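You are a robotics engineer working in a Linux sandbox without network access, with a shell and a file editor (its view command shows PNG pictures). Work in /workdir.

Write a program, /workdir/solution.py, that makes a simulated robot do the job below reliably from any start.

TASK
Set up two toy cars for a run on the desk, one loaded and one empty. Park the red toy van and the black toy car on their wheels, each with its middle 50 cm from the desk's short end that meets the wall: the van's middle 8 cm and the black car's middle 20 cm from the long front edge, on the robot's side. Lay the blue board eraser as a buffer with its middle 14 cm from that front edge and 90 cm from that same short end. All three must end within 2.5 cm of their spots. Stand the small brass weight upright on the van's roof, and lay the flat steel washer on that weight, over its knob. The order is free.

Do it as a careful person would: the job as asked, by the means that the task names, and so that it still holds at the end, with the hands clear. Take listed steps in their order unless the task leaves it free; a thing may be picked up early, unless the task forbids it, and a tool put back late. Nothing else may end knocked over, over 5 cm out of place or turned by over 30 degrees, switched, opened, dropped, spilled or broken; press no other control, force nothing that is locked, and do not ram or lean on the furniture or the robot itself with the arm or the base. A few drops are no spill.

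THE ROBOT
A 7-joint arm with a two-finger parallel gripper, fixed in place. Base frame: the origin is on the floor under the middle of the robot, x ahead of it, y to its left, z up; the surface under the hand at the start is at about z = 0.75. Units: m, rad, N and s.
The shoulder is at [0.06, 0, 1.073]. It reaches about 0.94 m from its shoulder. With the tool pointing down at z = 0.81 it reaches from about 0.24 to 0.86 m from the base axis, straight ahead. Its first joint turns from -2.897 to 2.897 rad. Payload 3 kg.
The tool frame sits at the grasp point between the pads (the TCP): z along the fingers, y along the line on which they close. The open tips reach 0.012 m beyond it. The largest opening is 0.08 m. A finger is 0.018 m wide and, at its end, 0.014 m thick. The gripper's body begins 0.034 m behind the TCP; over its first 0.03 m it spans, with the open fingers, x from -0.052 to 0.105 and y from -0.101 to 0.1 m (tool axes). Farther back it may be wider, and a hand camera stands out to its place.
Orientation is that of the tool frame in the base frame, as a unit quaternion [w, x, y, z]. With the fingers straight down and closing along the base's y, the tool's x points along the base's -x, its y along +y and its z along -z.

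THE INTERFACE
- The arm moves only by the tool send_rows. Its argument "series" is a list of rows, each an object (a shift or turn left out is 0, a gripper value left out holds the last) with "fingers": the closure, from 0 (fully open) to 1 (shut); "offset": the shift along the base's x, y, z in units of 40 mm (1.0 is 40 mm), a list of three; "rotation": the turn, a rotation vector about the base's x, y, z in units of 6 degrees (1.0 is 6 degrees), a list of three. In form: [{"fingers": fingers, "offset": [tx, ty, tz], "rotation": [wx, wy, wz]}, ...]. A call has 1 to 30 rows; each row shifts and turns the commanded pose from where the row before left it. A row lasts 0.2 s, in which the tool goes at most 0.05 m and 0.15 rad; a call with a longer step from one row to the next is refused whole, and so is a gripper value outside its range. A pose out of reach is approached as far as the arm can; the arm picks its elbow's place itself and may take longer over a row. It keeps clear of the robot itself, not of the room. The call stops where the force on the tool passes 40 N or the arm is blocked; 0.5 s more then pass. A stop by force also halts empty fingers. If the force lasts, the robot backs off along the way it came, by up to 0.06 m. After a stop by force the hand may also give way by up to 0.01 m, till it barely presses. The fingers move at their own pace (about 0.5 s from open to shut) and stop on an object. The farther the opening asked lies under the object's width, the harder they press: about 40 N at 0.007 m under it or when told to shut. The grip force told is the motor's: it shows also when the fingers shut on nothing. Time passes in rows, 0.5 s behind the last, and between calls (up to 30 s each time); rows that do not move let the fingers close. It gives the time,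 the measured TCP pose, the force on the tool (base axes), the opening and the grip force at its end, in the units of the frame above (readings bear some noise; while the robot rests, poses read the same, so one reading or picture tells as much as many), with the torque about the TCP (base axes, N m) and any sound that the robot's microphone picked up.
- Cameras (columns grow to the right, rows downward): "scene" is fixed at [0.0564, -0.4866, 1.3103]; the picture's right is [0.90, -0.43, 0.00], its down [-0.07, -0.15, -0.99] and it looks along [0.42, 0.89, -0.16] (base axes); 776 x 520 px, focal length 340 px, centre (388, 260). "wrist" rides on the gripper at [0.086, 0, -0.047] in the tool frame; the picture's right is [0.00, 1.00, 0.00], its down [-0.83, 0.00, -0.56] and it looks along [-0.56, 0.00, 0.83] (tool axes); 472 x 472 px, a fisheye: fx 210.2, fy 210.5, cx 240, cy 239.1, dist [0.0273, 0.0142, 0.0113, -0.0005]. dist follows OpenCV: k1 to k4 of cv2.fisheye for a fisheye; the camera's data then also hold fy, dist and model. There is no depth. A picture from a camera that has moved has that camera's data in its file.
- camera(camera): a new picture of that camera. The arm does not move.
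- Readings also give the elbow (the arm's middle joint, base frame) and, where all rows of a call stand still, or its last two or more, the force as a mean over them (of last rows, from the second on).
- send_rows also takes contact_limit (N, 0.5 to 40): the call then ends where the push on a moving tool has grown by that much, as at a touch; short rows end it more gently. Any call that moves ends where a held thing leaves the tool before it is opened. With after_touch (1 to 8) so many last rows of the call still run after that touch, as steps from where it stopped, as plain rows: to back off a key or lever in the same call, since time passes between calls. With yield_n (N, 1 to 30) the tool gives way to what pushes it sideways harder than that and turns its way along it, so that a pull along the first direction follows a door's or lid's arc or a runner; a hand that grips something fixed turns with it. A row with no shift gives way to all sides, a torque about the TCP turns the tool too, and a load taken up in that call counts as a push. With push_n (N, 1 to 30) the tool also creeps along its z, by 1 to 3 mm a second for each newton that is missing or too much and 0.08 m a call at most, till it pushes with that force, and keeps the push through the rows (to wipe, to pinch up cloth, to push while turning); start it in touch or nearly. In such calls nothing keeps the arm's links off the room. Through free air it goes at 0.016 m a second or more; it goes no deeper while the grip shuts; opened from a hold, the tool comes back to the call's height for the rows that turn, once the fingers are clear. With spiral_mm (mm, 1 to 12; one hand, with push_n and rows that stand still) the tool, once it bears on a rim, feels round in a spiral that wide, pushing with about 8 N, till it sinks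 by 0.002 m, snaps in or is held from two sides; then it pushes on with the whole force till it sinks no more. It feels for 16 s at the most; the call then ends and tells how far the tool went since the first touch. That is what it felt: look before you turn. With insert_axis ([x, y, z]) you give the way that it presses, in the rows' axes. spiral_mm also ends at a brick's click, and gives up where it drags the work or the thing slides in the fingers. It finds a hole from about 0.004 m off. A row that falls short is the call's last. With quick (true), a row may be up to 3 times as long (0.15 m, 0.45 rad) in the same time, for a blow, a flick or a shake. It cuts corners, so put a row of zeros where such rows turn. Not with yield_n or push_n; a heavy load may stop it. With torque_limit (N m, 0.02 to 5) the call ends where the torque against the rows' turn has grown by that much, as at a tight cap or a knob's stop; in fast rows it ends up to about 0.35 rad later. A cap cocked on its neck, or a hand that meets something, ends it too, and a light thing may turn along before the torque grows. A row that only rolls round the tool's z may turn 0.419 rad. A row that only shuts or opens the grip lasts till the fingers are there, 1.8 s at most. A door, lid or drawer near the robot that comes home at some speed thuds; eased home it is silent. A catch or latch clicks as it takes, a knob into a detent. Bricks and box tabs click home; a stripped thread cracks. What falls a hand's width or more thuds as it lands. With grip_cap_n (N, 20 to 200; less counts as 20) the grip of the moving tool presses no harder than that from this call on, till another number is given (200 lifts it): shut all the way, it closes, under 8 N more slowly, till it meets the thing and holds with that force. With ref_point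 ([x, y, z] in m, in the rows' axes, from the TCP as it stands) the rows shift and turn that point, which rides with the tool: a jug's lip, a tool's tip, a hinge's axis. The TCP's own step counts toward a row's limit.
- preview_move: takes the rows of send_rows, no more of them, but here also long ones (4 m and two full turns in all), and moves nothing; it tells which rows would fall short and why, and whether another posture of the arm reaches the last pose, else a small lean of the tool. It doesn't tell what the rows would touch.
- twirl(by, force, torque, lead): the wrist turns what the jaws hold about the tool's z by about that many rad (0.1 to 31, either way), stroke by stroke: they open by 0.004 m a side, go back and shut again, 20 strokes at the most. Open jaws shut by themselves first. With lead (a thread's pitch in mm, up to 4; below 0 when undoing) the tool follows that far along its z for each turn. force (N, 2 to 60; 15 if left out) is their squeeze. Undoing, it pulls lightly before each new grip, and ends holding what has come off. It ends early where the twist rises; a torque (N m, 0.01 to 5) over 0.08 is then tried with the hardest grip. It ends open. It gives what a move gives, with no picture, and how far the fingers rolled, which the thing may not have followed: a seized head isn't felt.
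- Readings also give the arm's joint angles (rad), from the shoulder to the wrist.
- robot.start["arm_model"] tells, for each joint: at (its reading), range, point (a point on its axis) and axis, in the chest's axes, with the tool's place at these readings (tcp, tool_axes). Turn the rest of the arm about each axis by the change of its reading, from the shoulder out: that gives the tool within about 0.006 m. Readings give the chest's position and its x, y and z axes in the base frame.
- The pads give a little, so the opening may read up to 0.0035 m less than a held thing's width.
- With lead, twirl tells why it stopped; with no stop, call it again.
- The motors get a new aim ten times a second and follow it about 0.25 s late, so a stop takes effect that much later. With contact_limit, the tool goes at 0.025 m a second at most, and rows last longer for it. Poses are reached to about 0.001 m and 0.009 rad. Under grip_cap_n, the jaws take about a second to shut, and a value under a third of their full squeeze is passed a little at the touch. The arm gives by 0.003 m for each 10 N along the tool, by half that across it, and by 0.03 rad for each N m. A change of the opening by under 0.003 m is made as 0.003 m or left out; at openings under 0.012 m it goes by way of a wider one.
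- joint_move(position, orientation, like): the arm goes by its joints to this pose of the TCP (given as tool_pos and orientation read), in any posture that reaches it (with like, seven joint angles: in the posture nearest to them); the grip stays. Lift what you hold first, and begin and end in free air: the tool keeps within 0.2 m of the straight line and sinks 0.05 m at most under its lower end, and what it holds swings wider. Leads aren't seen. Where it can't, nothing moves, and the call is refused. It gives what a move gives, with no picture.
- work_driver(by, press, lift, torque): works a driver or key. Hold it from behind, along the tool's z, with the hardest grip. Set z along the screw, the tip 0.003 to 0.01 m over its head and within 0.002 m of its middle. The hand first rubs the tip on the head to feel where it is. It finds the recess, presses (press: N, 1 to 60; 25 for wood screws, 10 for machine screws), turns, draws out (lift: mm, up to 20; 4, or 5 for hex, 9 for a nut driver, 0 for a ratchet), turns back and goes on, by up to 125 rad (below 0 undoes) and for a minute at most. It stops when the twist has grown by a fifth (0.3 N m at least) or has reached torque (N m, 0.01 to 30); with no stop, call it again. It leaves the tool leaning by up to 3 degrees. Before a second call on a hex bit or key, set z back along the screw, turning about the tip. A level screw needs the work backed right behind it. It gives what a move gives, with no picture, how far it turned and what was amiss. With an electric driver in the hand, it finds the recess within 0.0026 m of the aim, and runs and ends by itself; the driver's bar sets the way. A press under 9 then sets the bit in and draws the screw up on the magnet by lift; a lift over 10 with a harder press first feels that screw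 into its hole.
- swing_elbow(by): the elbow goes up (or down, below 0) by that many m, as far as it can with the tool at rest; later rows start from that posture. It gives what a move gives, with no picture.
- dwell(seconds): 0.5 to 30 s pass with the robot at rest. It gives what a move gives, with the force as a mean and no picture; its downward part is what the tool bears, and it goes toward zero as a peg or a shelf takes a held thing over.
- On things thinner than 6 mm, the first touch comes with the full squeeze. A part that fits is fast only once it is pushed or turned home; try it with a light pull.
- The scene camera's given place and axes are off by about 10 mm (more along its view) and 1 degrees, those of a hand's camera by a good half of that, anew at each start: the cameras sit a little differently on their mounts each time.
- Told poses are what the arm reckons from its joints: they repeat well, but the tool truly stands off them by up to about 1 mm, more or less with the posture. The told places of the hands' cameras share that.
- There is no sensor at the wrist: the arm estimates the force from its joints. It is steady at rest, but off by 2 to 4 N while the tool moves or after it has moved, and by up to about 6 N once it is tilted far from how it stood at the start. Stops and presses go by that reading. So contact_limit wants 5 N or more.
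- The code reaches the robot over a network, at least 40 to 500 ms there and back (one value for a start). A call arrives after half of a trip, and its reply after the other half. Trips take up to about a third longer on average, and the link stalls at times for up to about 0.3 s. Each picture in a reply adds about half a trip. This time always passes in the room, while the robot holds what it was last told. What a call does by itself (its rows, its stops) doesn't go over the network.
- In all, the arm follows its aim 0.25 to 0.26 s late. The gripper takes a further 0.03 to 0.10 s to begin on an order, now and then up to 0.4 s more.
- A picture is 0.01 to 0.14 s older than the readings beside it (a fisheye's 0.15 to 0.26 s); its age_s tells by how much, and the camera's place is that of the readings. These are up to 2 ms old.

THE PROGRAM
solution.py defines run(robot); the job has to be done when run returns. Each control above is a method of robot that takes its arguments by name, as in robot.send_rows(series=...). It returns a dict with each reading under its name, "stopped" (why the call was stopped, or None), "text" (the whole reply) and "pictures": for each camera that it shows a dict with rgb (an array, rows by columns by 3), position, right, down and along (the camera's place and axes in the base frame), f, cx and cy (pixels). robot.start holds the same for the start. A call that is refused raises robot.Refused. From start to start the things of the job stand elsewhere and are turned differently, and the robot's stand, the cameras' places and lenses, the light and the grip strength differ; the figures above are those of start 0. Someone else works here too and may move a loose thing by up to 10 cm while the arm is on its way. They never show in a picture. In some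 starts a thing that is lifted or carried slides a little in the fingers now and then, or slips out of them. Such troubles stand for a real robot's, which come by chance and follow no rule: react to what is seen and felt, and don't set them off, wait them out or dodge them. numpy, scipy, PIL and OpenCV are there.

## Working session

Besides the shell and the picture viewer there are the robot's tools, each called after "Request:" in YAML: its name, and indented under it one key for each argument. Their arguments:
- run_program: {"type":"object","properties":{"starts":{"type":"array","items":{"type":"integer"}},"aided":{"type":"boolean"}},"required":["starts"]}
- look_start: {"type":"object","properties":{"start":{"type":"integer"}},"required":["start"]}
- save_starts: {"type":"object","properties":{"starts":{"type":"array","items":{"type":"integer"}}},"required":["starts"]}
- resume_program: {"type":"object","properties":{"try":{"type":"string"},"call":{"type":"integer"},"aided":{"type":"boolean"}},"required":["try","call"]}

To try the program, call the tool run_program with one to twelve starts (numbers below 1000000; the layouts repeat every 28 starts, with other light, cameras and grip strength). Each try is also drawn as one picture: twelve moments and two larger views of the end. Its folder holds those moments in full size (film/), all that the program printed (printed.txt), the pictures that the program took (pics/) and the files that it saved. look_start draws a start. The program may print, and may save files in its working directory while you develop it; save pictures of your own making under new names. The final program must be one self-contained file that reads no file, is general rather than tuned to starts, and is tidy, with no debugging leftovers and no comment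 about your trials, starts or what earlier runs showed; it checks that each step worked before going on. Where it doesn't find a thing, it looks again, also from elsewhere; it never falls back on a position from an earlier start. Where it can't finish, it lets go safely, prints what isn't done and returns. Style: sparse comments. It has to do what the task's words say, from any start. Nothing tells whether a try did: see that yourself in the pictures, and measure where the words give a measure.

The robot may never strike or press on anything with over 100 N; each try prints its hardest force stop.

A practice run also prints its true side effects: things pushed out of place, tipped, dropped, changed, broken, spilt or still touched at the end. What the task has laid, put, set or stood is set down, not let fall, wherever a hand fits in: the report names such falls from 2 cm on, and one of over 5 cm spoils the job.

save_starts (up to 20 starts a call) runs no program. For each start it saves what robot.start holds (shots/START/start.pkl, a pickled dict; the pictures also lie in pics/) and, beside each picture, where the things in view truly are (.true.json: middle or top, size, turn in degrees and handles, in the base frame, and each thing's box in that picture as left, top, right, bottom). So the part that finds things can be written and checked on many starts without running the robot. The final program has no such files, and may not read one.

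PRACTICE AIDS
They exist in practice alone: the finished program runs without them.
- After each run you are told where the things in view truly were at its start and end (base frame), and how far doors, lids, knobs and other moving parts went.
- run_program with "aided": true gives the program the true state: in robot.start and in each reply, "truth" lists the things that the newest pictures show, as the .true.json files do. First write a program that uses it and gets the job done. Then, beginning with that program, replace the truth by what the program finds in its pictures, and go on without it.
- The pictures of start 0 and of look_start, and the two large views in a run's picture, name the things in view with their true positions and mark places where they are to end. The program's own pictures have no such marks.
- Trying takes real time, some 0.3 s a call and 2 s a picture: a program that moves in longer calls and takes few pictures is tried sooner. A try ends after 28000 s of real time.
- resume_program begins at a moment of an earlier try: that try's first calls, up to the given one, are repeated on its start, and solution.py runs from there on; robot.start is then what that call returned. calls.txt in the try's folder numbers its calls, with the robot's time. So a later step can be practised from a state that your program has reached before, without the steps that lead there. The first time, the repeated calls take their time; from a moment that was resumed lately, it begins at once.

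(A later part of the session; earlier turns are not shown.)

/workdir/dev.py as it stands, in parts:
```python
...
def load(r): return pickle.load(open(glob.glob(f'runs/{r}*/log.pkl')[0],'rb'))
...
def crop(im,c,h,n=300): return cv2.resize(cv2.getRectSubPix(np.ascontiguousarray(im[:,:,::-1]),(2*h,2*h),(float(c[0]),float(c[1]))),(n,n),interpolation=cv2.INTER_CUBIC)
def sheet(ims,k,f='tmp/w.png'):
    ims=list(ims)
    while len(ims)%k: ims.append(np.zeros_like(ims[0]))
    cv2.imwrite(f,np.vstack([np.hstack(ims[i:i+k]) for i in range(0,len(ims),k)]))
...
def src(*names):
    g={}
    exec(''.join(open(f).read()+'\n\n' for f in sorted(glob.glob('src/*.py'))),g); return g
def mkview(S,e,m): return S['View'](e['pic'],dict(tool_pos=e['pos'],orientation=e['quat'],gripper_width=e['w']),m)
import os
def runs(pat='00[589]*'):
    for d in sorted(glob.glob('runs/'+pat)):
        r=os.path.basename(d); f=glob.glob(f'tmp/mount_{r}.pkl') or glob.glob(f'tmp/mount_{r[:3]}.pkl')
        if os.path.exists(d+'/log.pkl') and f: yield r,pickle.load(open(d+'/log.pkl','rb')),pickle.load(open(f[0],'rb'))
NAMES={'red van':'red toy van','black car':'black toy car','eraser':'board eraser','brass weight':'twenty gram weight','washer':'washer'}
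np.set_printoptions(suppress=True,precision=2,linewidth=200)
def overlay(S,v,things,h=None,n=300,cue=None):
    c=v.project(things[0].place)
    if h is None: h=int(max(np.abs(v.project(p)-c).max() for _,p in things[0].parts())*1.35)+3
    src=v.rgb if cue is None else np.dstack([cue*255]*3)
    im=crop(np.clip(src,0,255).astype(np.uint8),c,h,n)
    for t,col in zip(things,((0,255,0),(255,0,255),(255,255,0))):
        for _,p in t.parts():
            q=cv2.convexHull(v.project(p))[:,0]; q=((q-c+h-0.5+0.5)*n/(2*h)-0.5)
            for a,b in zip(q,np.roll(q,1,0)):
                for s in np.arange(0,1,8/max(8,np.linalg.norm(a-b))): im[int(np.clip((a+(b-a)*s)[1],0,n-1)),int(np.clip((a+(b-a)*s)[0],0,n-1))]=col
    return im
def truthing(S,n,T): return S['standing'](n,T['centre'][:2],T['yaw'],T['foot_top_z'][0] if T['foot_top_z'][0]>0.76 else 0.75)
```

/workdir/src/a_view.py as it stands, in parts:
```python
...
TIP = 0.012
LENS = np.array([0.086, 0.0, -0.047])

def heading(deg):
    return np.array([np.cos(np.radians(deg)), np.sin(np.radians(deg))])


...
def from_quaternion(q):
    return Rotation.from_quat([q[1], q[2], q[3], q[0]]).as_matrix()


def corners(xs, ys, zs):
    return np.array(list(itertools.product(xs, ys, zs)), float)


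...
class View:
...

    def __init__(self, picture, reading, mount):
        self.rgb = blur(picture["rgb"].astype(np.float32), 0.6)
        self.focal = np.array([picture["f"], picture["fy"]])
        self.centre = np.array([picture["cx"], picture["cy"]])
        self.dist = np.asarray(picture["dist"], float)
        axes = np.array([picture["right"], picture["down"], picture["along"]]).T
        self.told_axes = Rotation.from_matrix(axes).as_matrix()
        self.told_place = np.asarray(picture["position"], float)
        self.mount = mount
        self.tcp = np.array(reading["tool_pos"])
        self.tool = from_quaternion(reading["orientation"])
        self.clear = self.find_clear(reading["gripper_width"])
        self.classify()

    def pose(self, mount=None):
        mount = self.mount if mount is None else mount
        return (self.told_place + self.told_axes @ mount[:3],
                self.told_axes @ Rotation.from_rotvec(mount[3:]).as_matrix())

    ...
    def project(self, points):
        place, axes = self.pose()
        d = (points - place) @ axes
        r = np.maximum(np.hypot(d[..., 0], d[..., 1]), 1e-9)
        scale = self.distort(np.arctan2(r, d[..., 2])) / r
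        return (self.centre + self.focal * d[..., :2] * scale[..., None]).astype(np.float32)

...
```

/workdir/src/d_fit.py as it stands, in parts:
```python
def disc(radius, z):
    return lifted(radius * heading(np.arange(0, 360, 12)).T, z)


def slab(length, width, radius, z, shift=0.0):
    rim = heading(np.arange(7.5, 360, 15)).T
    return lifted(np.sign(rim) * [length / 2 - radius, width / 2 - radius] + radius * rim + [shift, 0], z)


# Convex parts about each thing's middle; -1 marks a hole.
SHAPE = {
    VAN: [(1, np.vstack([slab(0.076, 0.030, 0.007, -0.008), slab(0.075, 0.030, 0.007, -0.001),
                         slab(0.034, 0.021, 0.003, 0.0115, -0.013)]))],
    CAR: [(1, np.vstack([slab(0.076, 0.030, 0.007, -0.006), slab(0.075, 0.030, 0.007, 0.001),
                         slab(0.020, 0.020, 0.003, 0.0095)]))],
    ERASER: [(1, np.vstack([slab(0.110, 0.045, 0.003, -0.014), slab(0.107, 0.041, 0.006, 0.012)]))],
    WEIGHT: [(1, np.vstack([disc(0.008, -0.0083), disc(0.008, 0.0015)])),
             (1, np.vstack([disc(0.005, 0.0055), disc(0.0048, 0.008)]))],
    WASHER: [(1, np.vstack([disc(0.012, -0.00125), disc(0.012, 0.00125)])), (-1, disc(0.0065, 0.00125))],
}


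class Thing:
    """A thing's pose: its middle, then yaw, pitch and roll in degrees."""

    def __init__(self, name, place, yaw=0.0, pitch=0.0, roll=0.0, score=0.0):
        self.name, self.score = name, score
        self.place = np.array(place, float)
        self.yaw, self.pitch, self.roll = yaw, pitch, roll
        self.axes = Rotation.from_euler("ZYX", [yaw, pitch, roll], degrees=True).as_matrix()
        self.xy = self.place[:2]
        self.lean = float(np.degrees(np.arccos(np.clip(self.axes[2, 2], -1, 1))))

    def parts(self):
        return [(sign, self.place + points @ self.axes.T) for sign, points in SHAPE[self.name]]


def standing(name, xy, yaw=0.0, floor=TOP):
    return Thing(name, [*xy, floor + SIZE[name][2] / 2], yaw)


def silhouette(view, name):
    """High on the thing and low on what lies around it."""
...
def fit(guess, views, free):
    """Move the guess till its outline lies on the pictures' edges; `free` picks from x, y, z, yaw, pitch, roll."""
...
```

```bash
cd /workdir && python - <<'E'
s=open('src/d_fit.py').read()
a=s.index('SHAPE = {'); b=s.index('class Thing')
s=s[:a]+'''SHAPE = {
    VAN: [(1, np.vstack([slab(0.074, 0.0268, 0.0065, -0.009), slab(0.076, 0.0288, 0.0065, -0.004),
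                         slab(0.035, 0.019, 0.003, 0.0115, -0.0135)]))],
    CAR: [(1, np.vstack([slab(0.0745, 0.029, 0.007, -0.007), slab(0.0715, 0.028, 0.007, 0.004),
                         slab(0.020, 0.020, 0.003, 0.0095)]))],
    ERASER: [(1, np.vstack([slab(0.107, 0.046, 0.002, -0.014), slab(0.107, 0.0407, 0.0035, 0.012)]))],
    WEIGHT: [(1, np.vstack([disc(0.0076, -0.0083), disc(0.0076, 0.001)])),
             (1, np.vstack([disc(0.0051, 0.0054), disc(0.0043, 0.0077)]))],
    WASHER: [(1, np.vstack([disc(0.0119, -0.00125), disc(0.0119, 0.00125)])), (-1, disc(0.0062, 0.0006))],
}


'''+s[b:]
open('src/d_fit.py','w').write(s)
E
cat > t_hand.py <<'E'
from dev import *
S=src(); globals().update(S)
ims=[]
for r,L,m in runs('00[589]*'):
    out=r.ljust(12)
    for e in L:
        v=None
        if e['tag'] in('grip twenty gram weight','carry twenty gram weight') and e['w']>0.01:
            v=mkview(S,e,m); v.clear[:]=1; T=e['all']['twenty gram weight']; f=fit(Thing(WEIGHT,T['centre']),[v],(0,1))
            out+=' | %s s%.2f true %s'%((f.place-v.tcp)@v.tool*1000,f.score,(np.array(T['centre'])-v.tcp)@v.tool*1000)
        if e['tag'] in('grip washer','carry washer','over washer','set washer'):
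            v=mkview(S,e,m); T=e['all']['washer']; im=crop(v.rgb.astype(np.uint8),v.project(v.tcp+v.tool@[0,0,0.011]),42,156); cv2.putText(im,r[2:].replace('_start','_')+e['tag'][:3]+' %d'%T['tilt'],(2,12),0,0.45,(255,0,0)); ims.append(im)
    print(out)
sheet(ims,12)
E
python t_hand.py
```

```text
005_start0  
008_start1   | [-0.25  1.27  6.  ] s0.60 true [-0.05  0.29  6.  ] | [1.1  0.33 5.2 ] s0.46 true [0.27 0.12 5.2 ]
008_start2   | [-0.34  0.22  5.7 ] s0.39 true [-0.43 -0.13  5.7 ] | [-0.08 -0.15  5.4 ] s0.49 true [ 0.35 -0.06  5.4 ]
008_start6   | [ 0.15 -0.48  5.9 ] s0.37 true [-0.09 -0.23  5.9 ] | [-0.25 -0.57  5.7 ] s0.40 true [-0.36 -0.51  5.7 ]
008_start8   | [-2.77  1.34  6.29] s0.59 true [-0.52  0.35  6.3 ]
009_start10  | [-0.77 -0.34  6.2 ] s0.41 true [0.36 0.62 6.2 ] | [-0.4 -0.9  5.4] s0.47 true [ 0.99 -0.15  5.4 ]
009_start12  | [1.01 1.71 4.9 ] s0.60 true [-0.1   0.51  4.9 ] | [1.31 0.37 5.5 ] s0.48 true [ 0.13 -0.29  5.5 ]
009_start13  | [ 0.57 -0.08  6.4 ] s0.39 true [ 0.19 -0.08  6.4 ] | [0.42 0.03 6.4 ] s0.44 true [ 0.26 -0.15  6.4 ]
009_start14  | [-1.69  1.26  5.7 ] s0.53 true [0.74 0.18 5.7 ] | [-1.12  1.21  5.  ] s0.41 true [0.5  0.34 5.  ]
009_start16  | [-2.25 -0.32  6.  ] s0.57 true [ 0.14 -0.42  6.  ] | [-1.53  1.1   5.5 ] s0.45 true [-0.22  0.65  5.5 ]
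009_start23  | [-0.51  0.87  6.1 ] s0.60 true [-0.03 -0.3   6.1 ] | [ 0.3  -0.58  5.3 ] s0.50 true [-0.17 -0.5   5.3 ]
009_start3   | [-0.39  1.37  5.59] s0.28 true [0.9  0.09 5.6 ] | [-0.61  1.17  4.99] s0.50 true [-0.09 -0.2   5.  ]
009_start5   | [-0.28  0.81  6.2 ] s0.53 true [ 0.2  -0.57  6.2 ] | [-0.33  0.22  6.  ] s0.43 true [-0.5  -0.11  6.  ]
```

View /workdir/tmp/w.png

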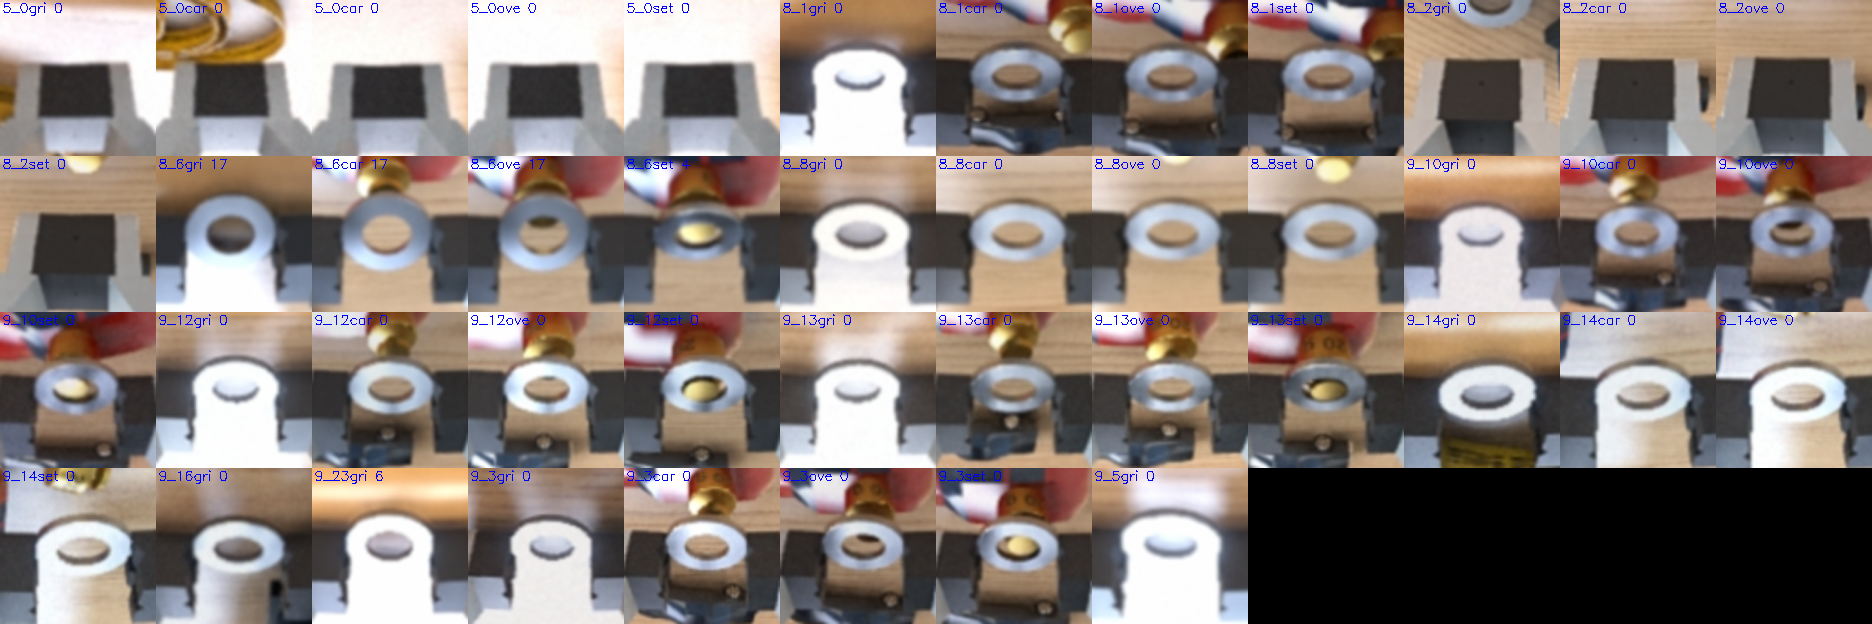

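```bash
cd /workdir && cat > t_pad.py <<'E'
from dev import *
S=src(); globals().update(S)
ims=[]
for r,L,m in list(runs('009*'))[:6]:
    V=[mkview(S,e,m) for e in L if e['tag']=='survey']; v=V[0]
    mx=np.max([w.rgb for w in V],0)
    for sd in(-1,1):
        c=v.project(v.tcp+v.tool@[0,sd*0.044,0.0]); h=40; n=440
        im=crop(np.clip(mx*1.3,0,255).astype(np.uint8),c,h,n)
        for p in corners([-0.009,0.009],[sd*0.04,sd*0.047],[0.012,-0.008]):
            q=(v.project(v.tcp+v.tool@p)-c+h)*n/(2*h)-0.5; cv2.circle(im,(int(q[0]),int(q[1])),3,(0,255,0),-1)
        ims.append(im)
    print(r,(v.told_place-v.tcp)@v.tool*1000,m[:3]*1000,v.focal,v.centre)
sheet(ims,4)
E
python t_pad.py
```

```text
009_start10 [ 86.44  -0.4  -46.73] [-1.66 -1.35 -9.95] [210.2 210.5] [240.  239.1]
009_start12 [ 85.89   1.13 -46.41] [ 0.88  0.9  -9.16] [210.2 210.5] [240.  239.1]
009_start13 [ 86.2    0.79 -46.8 ] [-2.96 -5.37 -8.65] [210.2 210.5] [240.  239.1]
009_start14 [ 85.24  -0.29 -46.61] [-6.17  0.93  5.38] [210.2 210.5] [240.  239.1]
009_start16 [ 84.85  -0.34 -46.45] [ 4.08 -2.52 -0.45] [210.2 210.5] [240.  239.1]
009_start23 [ 86.32   1.28 -46.36] [ 2.83 -1.38 -4.01] [210.2 210.5] [240.  239.1]
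```

View /workdir/tmp/w.png

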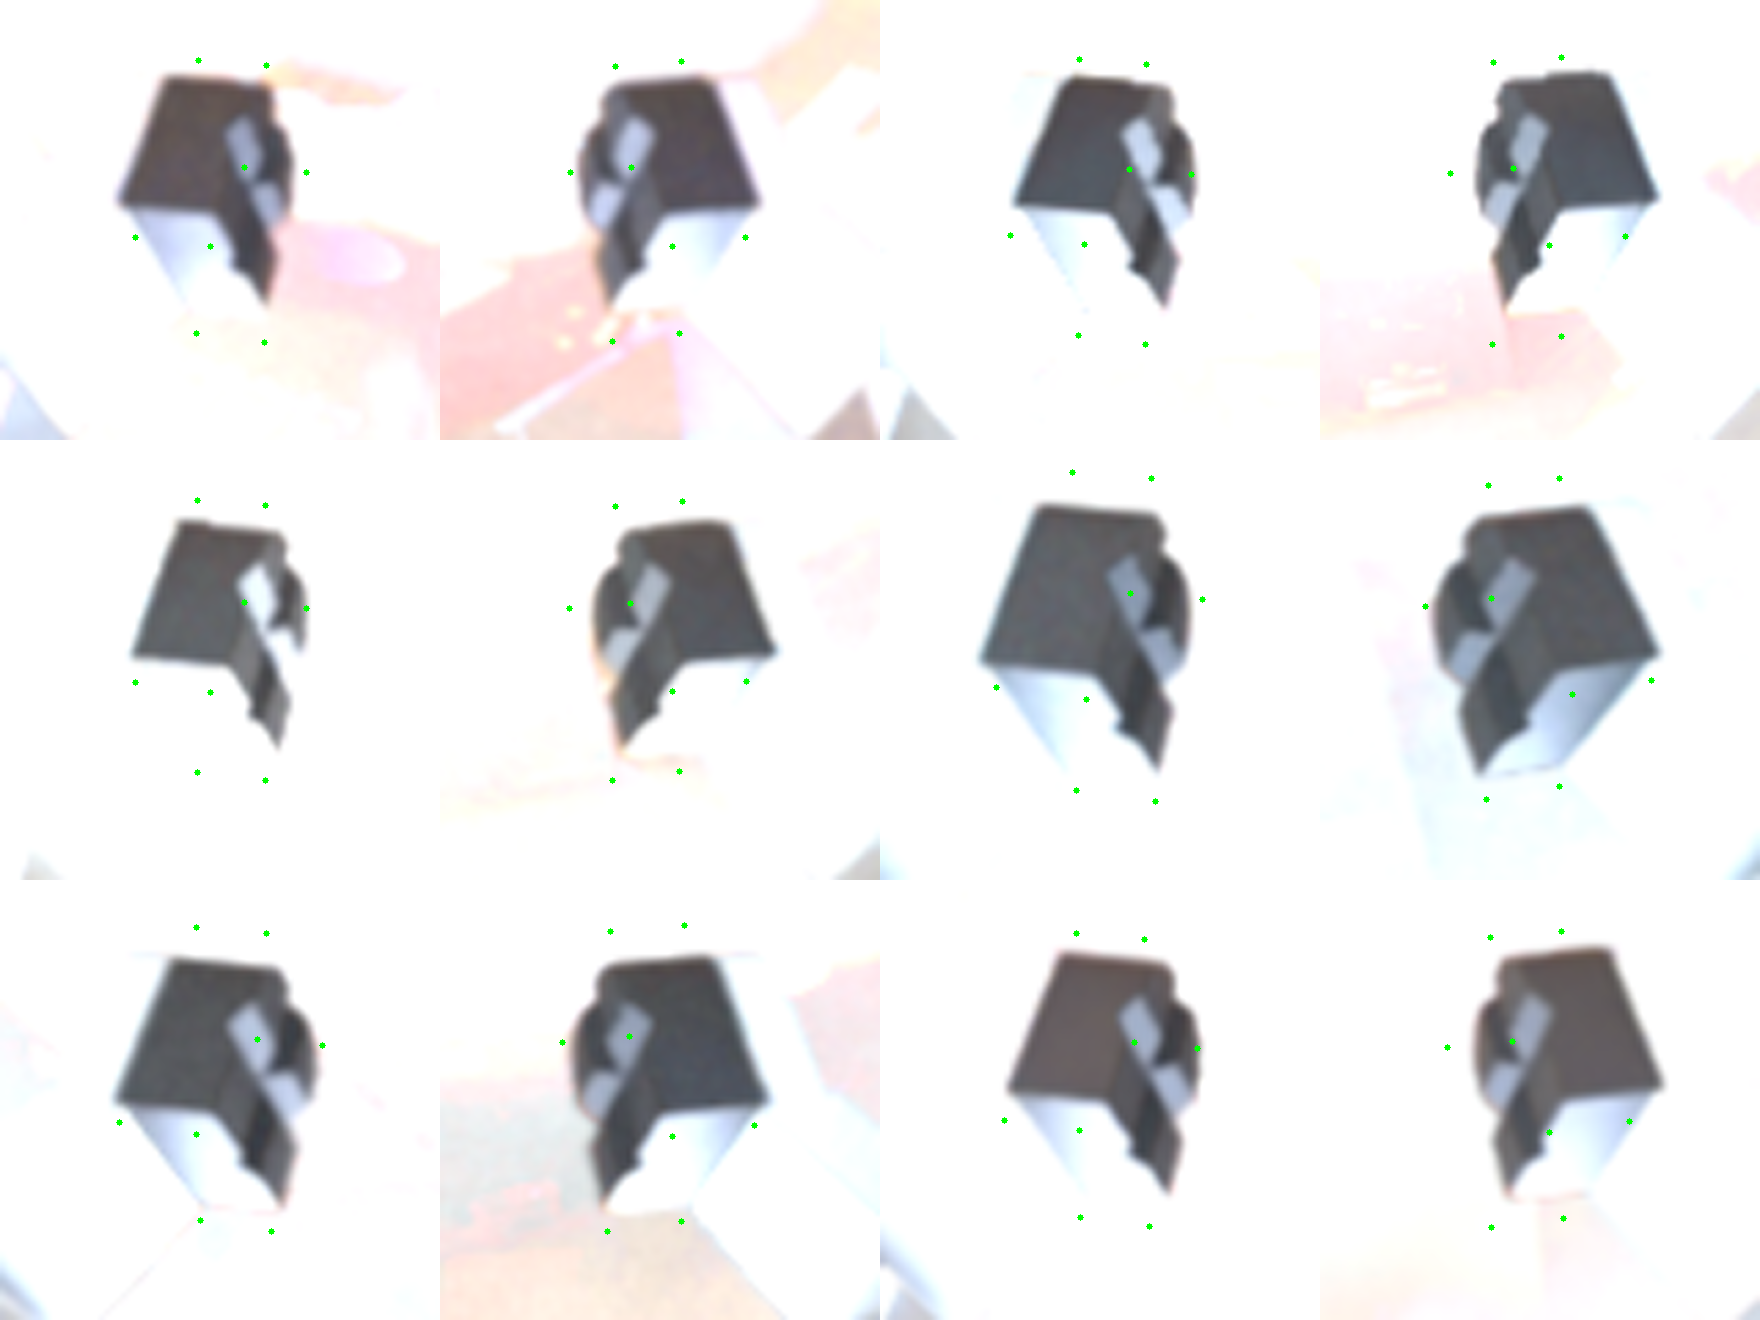

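```bash
cd /workdir && cat > t_lens.py <<'E'
from dev import *
S=src(); globals().update(S)
for r,L,m in list(runs('009*'))[:8]:
    D=[];A=[]
    for e in L:
        p=e['pic']; tool=from_quaternion(e['quat']); D.append((np.array(p['position'])-e['pos'])@tool*1000)
        ax=np.array([p['right'],p['down'],p['along']]).T; A.append(Rotation.from_matrix(tool.T@ax))
    D=np.array(D); A=Rotation.concatenate(A); dA=np.degrees((A*A.mean().inv()).as_rotvec())
    print(r,'mean',D.mean(0),'sd',D.std(0),'start',D[0],'rot sd',dA.std(0),np.degrees(A.mean().as_rotvec()))
    if r.endswith('12'):
        for e,d,a in list(zip(L,D,dA))[:40]: print('   ',e['tag'][:16].ljust(16),d-D.mean(0),a,e['pic'].get('age_s'))
E
python t_lens.py
```

```text
009_start10 mean [ 85.67  -0.44 -46.8 ] sd [0.51 0.47 0.19] start [ 84.71   0.   -46.87] rot sd [0.06 0.05 0.07] [-26.81 -26.83  87.09]
009_start12 mean [ 86.32   0.2  -46.58] sd [0.75 0.71 0.23] start [ 86.8  -0.7 -46.7] rot sd [0.06 0.07 0.04] [-26.79 -26.82  87.02]
    start            [ 0.48 -0.9  -0.12] [ 0.01 -0.06 -0.01] 0.23
    survey           [-0.43  0.93  0.17] [0.06 0.04 0.03] 0.214
    survey           [ 0.63 -0.2  -0.51] [-0.06 -0.04 -0.03] 0.219
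    survey           [ 0.32  0.16 -0.01] [0.08 0.05 0.03] 0.217
    survey           [-1.79  0.54  0.16] [-0.05  0.05  0.  ] 0.234
    survey           [ 0.62 -0.34 -0.35] [ 0.    0.07 -0.03] 0.229
    survey           [-0.01 -1.19 -0.02] [-0.02 -0.01  0.04] 0.213
    survey           [0.6  0.01 0.13] [ 0.02 -0.11 -0.04] 0.224
    survey           [ 0.49 -0.23 -0.3 ] [0.09 0.02 0.  ] 0.231
    survey           [ 0.37 -0.53  0.09] [-0.01 -0.15  0.03] 0.215
    survey           [-0.47  1.12  0.  ] [-0.01 -0.05  0.06] 0.216
    survey           [-1.47  0.86 -0.13] [0.05 0.08 0.05] 0.234
    survey           [-1.65  0.15 -0.02] [-0.12  0.04  0.05] 0.211
    look red toy van [-0.33  0.76  0.11] [ 0.02  0.09 -0.03] 0.203
    look red toy van [ 0.68 -0.02 -0.06] [ 0.02 -0.05 -0.01] 0.223
    look red toy van [ 0.26 -0.13 -0.32] [-0.04  0.05  0.05] 0.229
    grip red toy van [ 0.49 -0.23 -0.06] [ 0.02 -0.05  0.06] 0.219
    carry red toy va [-0.66 -1.22  0.32] [-0.14 -0.06  0.03] 0.207
    over red toy van [-0.72 -1.44  0.22] [-0.15 -0.05  0.01] 0.233
    set red toy van  [-0.37 -1.21  0.32] [-0.16 -0.08  0.03] 0.209
    up red toy van   [-0.73 -1.01  0.22] [-0.03 -0.08  0.06] 0.209
    look black toy c [-1.3   0.99 -0.36] [-0.01  0.13  0.04] 0.228
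    look black toy c [-1.06  0.83 -0.58] [ 0.07  0.07 -0.03] 0.229
    grip black toy c [-1.59  0.44 -0.09] [-0.04  0.1  -0.04] 0.216
    carry black toy  [-0.92  1.06 -0.31] [0.01 0.07 0.08] 0.219
    over black toy c [-1.1   1.07 -0.31] [0.04 0.06 0.  ] 0.225
    set black toy ca [-0.85  0.92  0.42] [-0.01  0.1   0.1 ] 0.235
    up black toy car [-0.85  0.86 -0.05] [0.02 0.1  0.01] 0.225
    look twenty gram [-0.01  0.91 -0.22] [0.01 0.1  0.03] 0.208
    look twenty gram [-0.05  1.   -0.02] [-0.01  0.11  0.02] 0.223
    grip twenty gram [-0.23  0.92 -0.12] [-0.01  0.11  0.01] 0.211
    carry twenty gra [ 0.89 -0.32  0.14] [ 0.09 -0.02 -0.02] 0.213
    over twenty gram [ 0.46 -0.39  0.14] [ 0.08 -0.02 -0.03] 0.227
    set twenty gram  [ 0.6  -0.1   0.14] [ 0.09 -0.01 -0.04] 0.211
    up twenty gram w [ 0.71 -0.4   0.2 ] [-0.   -0.05 -0.03] 0.222
    loaded           [ 0.53 -0.11 -0.06] [ 0.09 -0.01 -0.03] 0.226
    loaded           [ 0.85 -0.19  0.01] [-0.   -0.02 -0.04] 0.208
    loaded           [-0.76  1.05  0.18] [-0.04  0.06  0.01] 0.22
    look washer      [-0.54  0.9  -0.11] [-0.01  0.07 -0.03] 0.224
    look washer      [ 0.67 -0.6  -0.26] [ 0.08 -0.09 -0.11] 0.21
009_start13 mean [ 86.33  -0.13 -46.57] sd [0.57 0.77 0.2 ] start [ 86.   -0.9 -46.4] rot sd [0.05 0.09 0.08] [-26.79 -26.82  86.99]
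009_start14 mean [ 85.28   0.34 -46.85] sd [0.32 0.59 0.24] start [ 85.6   0.8 -46.9] rot sd [0.07 0.08 0.06] [-26.83 -26.87  87.04]
009_start16 mean [ 85.38   0.33 -46.78] sd [0.51 0.59 0.21] start [ 86.19   1.1  -46.83] rot sd [0.04 0.05 0.04] [-26.79 -26.81  87.09]
009_start23 mean [ 86.35  -0.02 -46.53] sd [0.74 0.87 0.17] start [ 86.3  -1.  -46.3] rot sd [0.05 0.05 0.05] [-26.78 -26.8   87.12]
009_start3 mean [ 85.65   0.5  -46.83] sd [0.61 0.52 0.21] start [ 86.7   0.5 -46.9] rot sd [0.06 0.07 0.06] [-26.78 -26.76  87.14]
009_start5 mean [ 86.31   0.2  -46.67] sd [0.68 0.66 0.25] start [ 86.4  -0.5 -46.8] rot sd [0.07 0.06 0.05] [-26.84 -26.84  87.11]
```

```bash
cd /workdir && cat > t_lens.py <<'E'
from dev import *
S=src(); globals().update(S)
for r,L,m in list(runs('00[89]*')):
    A=[];B=[]
    for e in L:
        p=e['pic']; tool=from_quaternion(e['quat']); 
        A.append(np.hstack([tool,np.eye(3)[:,:2]])); B.append((np.array(p['position'])-e['pos'])*1000)
    A=np.array(A);B=np.array(B); x=np.linalg.lstsq(A.reshape(-1,5),B.ravel(),rcond=None)[0]; res=B-A@x
    print(r,x,'res sd',res.std(0),'max',np.abs(res).max(0), 'tcp0',L[0]['pos'])
    if r.endswith('12'):
        for e,d in list(zip(L,res))[:34:2]: print('   ',e['tag'][:16].ljust(16),e['pos'],d+np.r_[x[3:],0])
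E
python t_lens.py; cat runs/009_start12/pics/*wrist.json | head -c 900; ls runs/009_start12/pics | head
```

```text
008_start1 [ 85.67  -0.1  -46.61  -1.02  -0.54] res sd [0.22 0.24 0.18] max [0.46 0.71 0.47] tcp0 [0.1508, 0.5117, 1.0248]
008_start2 [ 85.69  -0.06 -46.74  -0.88  -0.46] res sd [0.2  0.2  0.19] max [0.57 0.54 0.54] tcp0 [0.3856, 0.4057, 0.9823]
008_start6 [ 85.69  -0.02 -46.8    0.1   -0.84] res sd [0.21 0.19 0.17] max [0.52 0.47 0.69] tcp0 [0.3849, -0.1063, 1.0495]
008_start8 [ 85.67  -0.05 -46.46  -1.33  -0.31] res sd [0.19 0.18 0.18] max [0.44 0.53 0.49] tcp0 [0.3921, 0.2862, 1.0536]
009_start10 [ 85.7    0.03 -46.85   0.71  -0.35] res sd [0.19 0.22 0.18] max [0.49 0.56 0.52] tcp0 [0.5116, 0.227, 0.9548]
009_start12 [ 85.66  -0.02 -46.56  -0.86  -0.87] res sd [0.17 0.19 0.22] max [0.45 0.48 0.83] tcp0 [0.2261, 0.4183, 1.0014]
    start            [0.2261, 0.4183, 1.0014] [-1.14 -0.68  0.14]
    survey           [0.295, 0.7635, 0.9747] [-0.88 -0.93  0.52]
    survey           [0.39, 0.5642, 0.9757] [-0.86 -1.07 -0.14]
    survey           [0.5979, 0.3527, 0.9756] [-1.01 -0.56  0.04]
    survey           [0.6256, 0.1744, 0.9752] [-0.77 -0.85  0.32]
    survey           [0.7671, 0.0823, 0.9754] [-0.77 -1.12  0.01]
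    survey           [0.6511, 0.4034, 0.9753] [-0.56 -0.91  0.04]
    look red toy van [0.7094, 0.2887, 0.8101] [-1.05 -0.86  0.08]
    grip red toy van [0.6568, 0.2347, 0.7658] [-0.77 -0.85  0.08]
    over red toy van [0.2821, 0.4662, 0.7741] [-0.77 -0.94 -0.2 ]
    up red toy van   [0.2819, 0.4654, 0.8108] [-0.47 -0.62 -0.21]
    look black toy c [0.8279, 0.3523, 0.8196] [-0.93 -0.82  0.31]
    carry black toy  [0.3693, 0.5499, 0.8039] [-1.19 -0.62  0.15]
    set black toy ca [0.3687, 0.5508, 0.7682] [-0.79 -0.82 -0.45]
    look twenty gram [0.6099, 0.4271, 0.8498] [-0.79 -1.03  0.23]
    grip twenty gram [0.6105, 0.4261, 0.7639] [-0.89 -0.83  0.13]
    over twenty gram [0.2654, 0.483, 0.796] [-0.68 -0.9  -0.12]
009_start13 [ 85.73   0.02 -46.59  -0.3   -1.05] res sd [0.23 0.25 0.2 ] max [0.66 1.45 0.8 ] tcp0 [0.4275, 0.1021, 1.0036]
009_start14 [ 85.67  -0.   -46.82  -0.19   0.79] res sd [0.18 0.21 0.2 ] max [0.52 0.65 0.73] tcp0 [0.4301, 0.2904, 0.9597]
009_start16 [ 85.71  -0.   -46.74  -0.29   0.82] res sd [0.2  0.2  0.17] max [0.47 0.59 0.37] tcp0 [0.3875, 0.1208, 1.0512]
009_start23 [ 85.62  -0.01 -46.53  -0.6   -1.18] res sd [0.21 0.22 0.17] max [0.62 0.57 0.35] tcp0 [0.5082, 0.0823, 0.9724]
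009_start3 [ 85.73  -0.04 -46.78  -0.73   0.55] res sd [0.24 0.23 0.17] max [0.64 1.08 0.5 ] tcp0 [0.512, 0.0038, 1.0587]
009_start5 [ 85.71   0.01 -46.65  -0.82  -0.76] res sd [0.22 0.19 0.22] max [0.61 0.53 1.09] tcp0 [0.3806, 0.4096, 0.9922]
{"position": [0.1393, 0.4175, 1.048], "right": [-0.0006, 1.0, -0.0008], "down": [0.8263, 0.001, 0.5631], "along": [0.5631, -0.0003, -0.8263], "f": 210.2, "cx": 240.0, "cy": 239.1, "fy": 210.5, "dist": [0.0273, 0.0142, 0.0113, -0.0005], "model": "fisheye", "age_s": 0.23}{"position": [0.1393, 0.4176, 1.0481], "right": [-0.0008, 1.0, -0.0008], "down": [0.8262, 0.0011, 0.5633], "along": [0.5633, -0.0002, -0.8262], "f": 210.2, "cx": 240.0, "cy": 239.1, "fy": 210.5, "dist": [0.0273, 0.0142, 0.0113, -0.0005], "model": "fisheye", "age_s": 0.23}{"position": [0.14, 0.6071, 1.0223], "right": [-0.706, -0.7082, -0.0042], "down": [-0.5879, 0.5828, 0.561], "along": [-0.3948, 0.3985, -0.8278], "f": 210.2, "cx": 240.0, "cy": 239.1, "fy": 210.5, "dist": [0.0273, 0.0142, 0.0113, -0.0005], "model": "fisheye", "age_s": 0.214}{"position": [0.2363, 0.6993, 1.0217], "right": [-0.7399, 0.6728, -0.0022], "down": 000_scene.json
000_scene.png
000_wrist.json
000_wrist.png
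001_wrist.json
001_wrist.png
005_wrist.json
005_wrist.png
007_wrist.json
007_wrist.png
```

```bash
cd /workdir && python - <<'E'
s=open('src/a_view.py').read()
s=s.replace("LENS = np.array([0.086, 0.0, -0.047])","LENS = np.array([0.0857, 0.0, -0.0467])")
s=s.replace("def __init__(self, picture, reading, mount):","def __init__(self, picture, reading, mount, shift):")
s=s.replace('self.told_place = np.asarray(picture["position"], float)','self.told_place = picture["position"] + shift')
open('src/a_view.py','w').write(s)
s=open('dev.py').read()
s=s.replace("gripper_width=e['w']),m)","gripper_width=e['w']),m,e.get('shift',np.zeros(3)))")
s=s.replace("        if os.path.exists(d+'/log.pkl') and f: yield r,pickle.load(open(d+'/log.pkl','rb')),pickle.load(open(f[0],'rb'))",
"""        if os.path.exists(d+'/log.pkl') and f:
            L=pickle.load(open(d+'/log.pkl','rb'))
            from scipy.spatial.transform import Rotation
            sh=np.median([e['pos']+Rotation.from_quat(np.roll(e['quat'],-1)).apply([0.0857,0,-0.0467])-e['pic']['position'] for e in L[:13]],0)
            for e in L: e['shift']=sh
            yield r,L,pickle.load(open(f[0],'rb'))""")
open('dev.py','w').write(s)
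E
cat > t_fit.py <<'E'
from dev import *
import time
S=src(); globals().update(S)
rng=np.random.default_rng(0)
R=list(runs('00[589]*'))
for n,tn in NAMES.items():
  D=[]
  for r,L,m in R:
    for e in L:
        if e['tag']!='look '+tn: continue
        T=e['all'][tn]; v=mkview(S,e,m); pl=v.pose()[0]; sl=np.linalg.norm(pl[:2]-T['centre'][:2])/(pl[2]-0.76)
        if sl>0.95: continue
        g=standing(n,np.array(T['centre'][:2])+rng.uniform(-.004,.004,2),T['yaw']+rng.uniform(-6,6))
        f=fit(g,[v],(0,1) if n in ROUND else (0,1,3)); d=(f.xy-T['centre'][:2])*1000; y=e['yaw']
        D.append([sl,d@heading(y),d@heading(y+90),(f.yaw-T['yaw'])*(n not in ROUND),f.score])
  D=np.array(D)
  for a,b in((0,.3),(.3,.55),(.55,1)):
    X=D[(D[:,0]>=a)&(D[:,0]<b),1:]
    if len(X): print(n.ljust(12),a,len(X),'mean',X.mean(0),'sd',X.std(0),'max',np.abs(X[:,:3]).max(0),'min score %.2f'%X[:,3].min())
E
python t_fit.py; python t_hand.py
```

```text
red van      0 12 mean [-0.48 -0.04  0.77  0.48] sd [0.48 0.98 1.19 0.06] max [1.51 1.78 3.01] min score 0.40
red van      0.3 14 mean [-0.    0.47 -0.2   0.82] sd [0.44 0.63 0.13 0.03] max [1.01 1.57 0.38] min score 0.75
red van      0.55 8 mean [-0.37  0.82  0.96  0.36] sd [0.41 1.28 2.92 0.05] max [0.94 3.06 5.61] min score 0.30
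black car    0 18 mean [ 0.73 -0.38  0.77  0.67] sd [0.67 0.25 0.35 0.03] max [1.87 1.06 1.3 ] min score 0.60
black car    0.3 10 mean [1.36 0.25 0.89 0.63] sd [1.18 0.5  0.4  0.05] max [4.04 1.05 1.9 ] min score 0.52
eraser       0 5 mean [-0.65  1.85  0.36  0.35] sd [0.37 1.13 0.53 0.07] max [1.25 2.72 0.88] min score 0.27
eraser       0.3 7 mean [ 0.15  0.22 -0.02  0.74] sd [0.45 0.42 0.19 0.1 ] max [0.76 0.78 0.35] min score 0.52
eraser       0.55 14 mean [0.21 1.22 0.31 0.46] sd [1.09 1.19 0.46 0.11] max [2.91 3.82 1.36] min score 0.36
brass weight 0 7 mean [-0.37  0.81  0.    0.29] sd [0.36 0.73 0.   0.03] max [1.06 2.31 0.  ] min score 0.24
brass weight 0.3 7 mean [0.01 0.72 0.   0.38] sd [0.29 0.58 0.   0.03] max [0.58 1.54 0.  ] min score 0.35
brass weight 0.55 15 mean [0.5  0.29 0.   0.44] sd [0.62 0.52 0.   0.06] max [1.39 1.78 0.  ] min score 0.32
washer       0 12 mean [0.1  0.31 0.   0.56] sd [0.34 0.38 0.   0.04] max [0.86 1.1  0.  ] min score 0.47
washer       0.3 12 mean [0.26 0.02 0.   0.56] sd [0.45 0.46 0.   0.05] max [1.04 1.1  0.  ] min score 0.48
washer       0.55 9 mean [ 0.18 -0.21  0.    0.27] sd [1.2  1.37 0.   0.16] max [1.92 3.66 0.  ] min score 0.02
005_start0  
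008_start1   | [-0.89  0.39  6.  ] s0.60 true [-0.05  0.29  6.  ] | [0.01 0.13 5.2 ] s0.47 true [0.27 0.12 5.2 ]
008_start2   | [-1.28  0.01  5.7 ] s0.39 true [-0.43 -0.13  5.7 ] | [-0.99 -0.36  5.4 ] s0.49 true [ 0.35 -0.06  5.4 ]
008_start6   | [-0.3   0.16  5.9 ] s0.37 true [-0.09 -0.23  5.9 ] | [-0.67  0.08  5.7 ] s0.40 true [-0.36 -0.51  5.7 ]
008_start8   | [-2.36  0.28  6.29] s0.59 true [-0.52  0.35  6.3 ]
009_start10  | [-0.38  0.47  6.2 ] s0.41 true [0.36 0.62 6.2 ] | [-0.02 -0.07  5.4 ] s0.47 true [ 0.99 -0.15  5.4 ]
009_start12  | [0.34 0.62 4.9 ] s0.60 true [-0.1   0.51  4.9 ] | [-0.03  0.47  5.5 ] s0.48 true [ 0.13 -0.29  5.5 ]
009_start13  | [-0.51  0.56  6.4 ] s0.39 true [ 0.19 -0.08  6.4 ] | [-0.62  0.66  6.4 ] s0.44 true [ 0.26 -0.15  6.4 ]
009_start14  | [-1.27  0.67  5.7 ] s0.53 true [0.74 0.18 5.7 ] | [-0.6   0.68  5.  ] s0.41 true [0.5  0.34 5.  ]
009_start16  | [-1.27  0.04  6.  ] s0.57 true [ 0.14 -0.42  6.  ] | [-1.04  0.25  5.5 ] s0.45 true [-0.22  0.65  5.5 ]
009_start23  | [-1.93  0.13  6.11] s0.60 true [-0.03 -0.3   6.1 ] | [-1.28 -0.16  5.31] s0.50 true [-0.17 -0.5   5.3 ]
009_start3   | [-0.35  0.37  5.6 ] s0.28 true [0.9  0.09 5.6 ] | [-0.54  0.16  5.  ] s0.50 true [-0.09 -0.2   5.  ]
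009_start5   | [-1.11  0.24  6.2 ] s0.53 true [ 0.2  -0.57  6.2 ] | [-1.35  0.19  6.  ] s0.43 true [-0.5  -0.11  6.  ]
```

```bash
cd /workdir && sed -i 's/im\[int(np.clip((a+(b-a)\*s)\[1\],0,n-1)),int(np.clip((a+(b-a)\*s)\[0\],0,n-1))\]=col/cv2.circle(im,tuple(int(x) for x in a+(b-a)*s),1,col,-1)/' dev.py && cat > t_ov.py <<'E'
from dev import *
S=src(); globals().update(S)
ims=[]
for n,pat in ((VAN,'009_start[35]'),(ERASER,'009_start1[24]'),(WEIGHT,'00[89]_start[238]')):
  tn=NAMES[n]
  for r,L,m in runs(pat):
    for e in [e for e in L if e['tag']=='look '+tn][1:2]:
        T=e['all'][tn]; v=mkview(S,e,m); g=truthing(S,n,T); f=fit(g,[v],(0,1) if n in ROUND else (0,1,3))
        ims+=[overlay(S,v,[f],n=400),overlay(S,v,[f],n=400,cue=silhouette(v,n))]
sheet(ims[:12],4)
E
python t_ov.py
```

```text
(no output)
```

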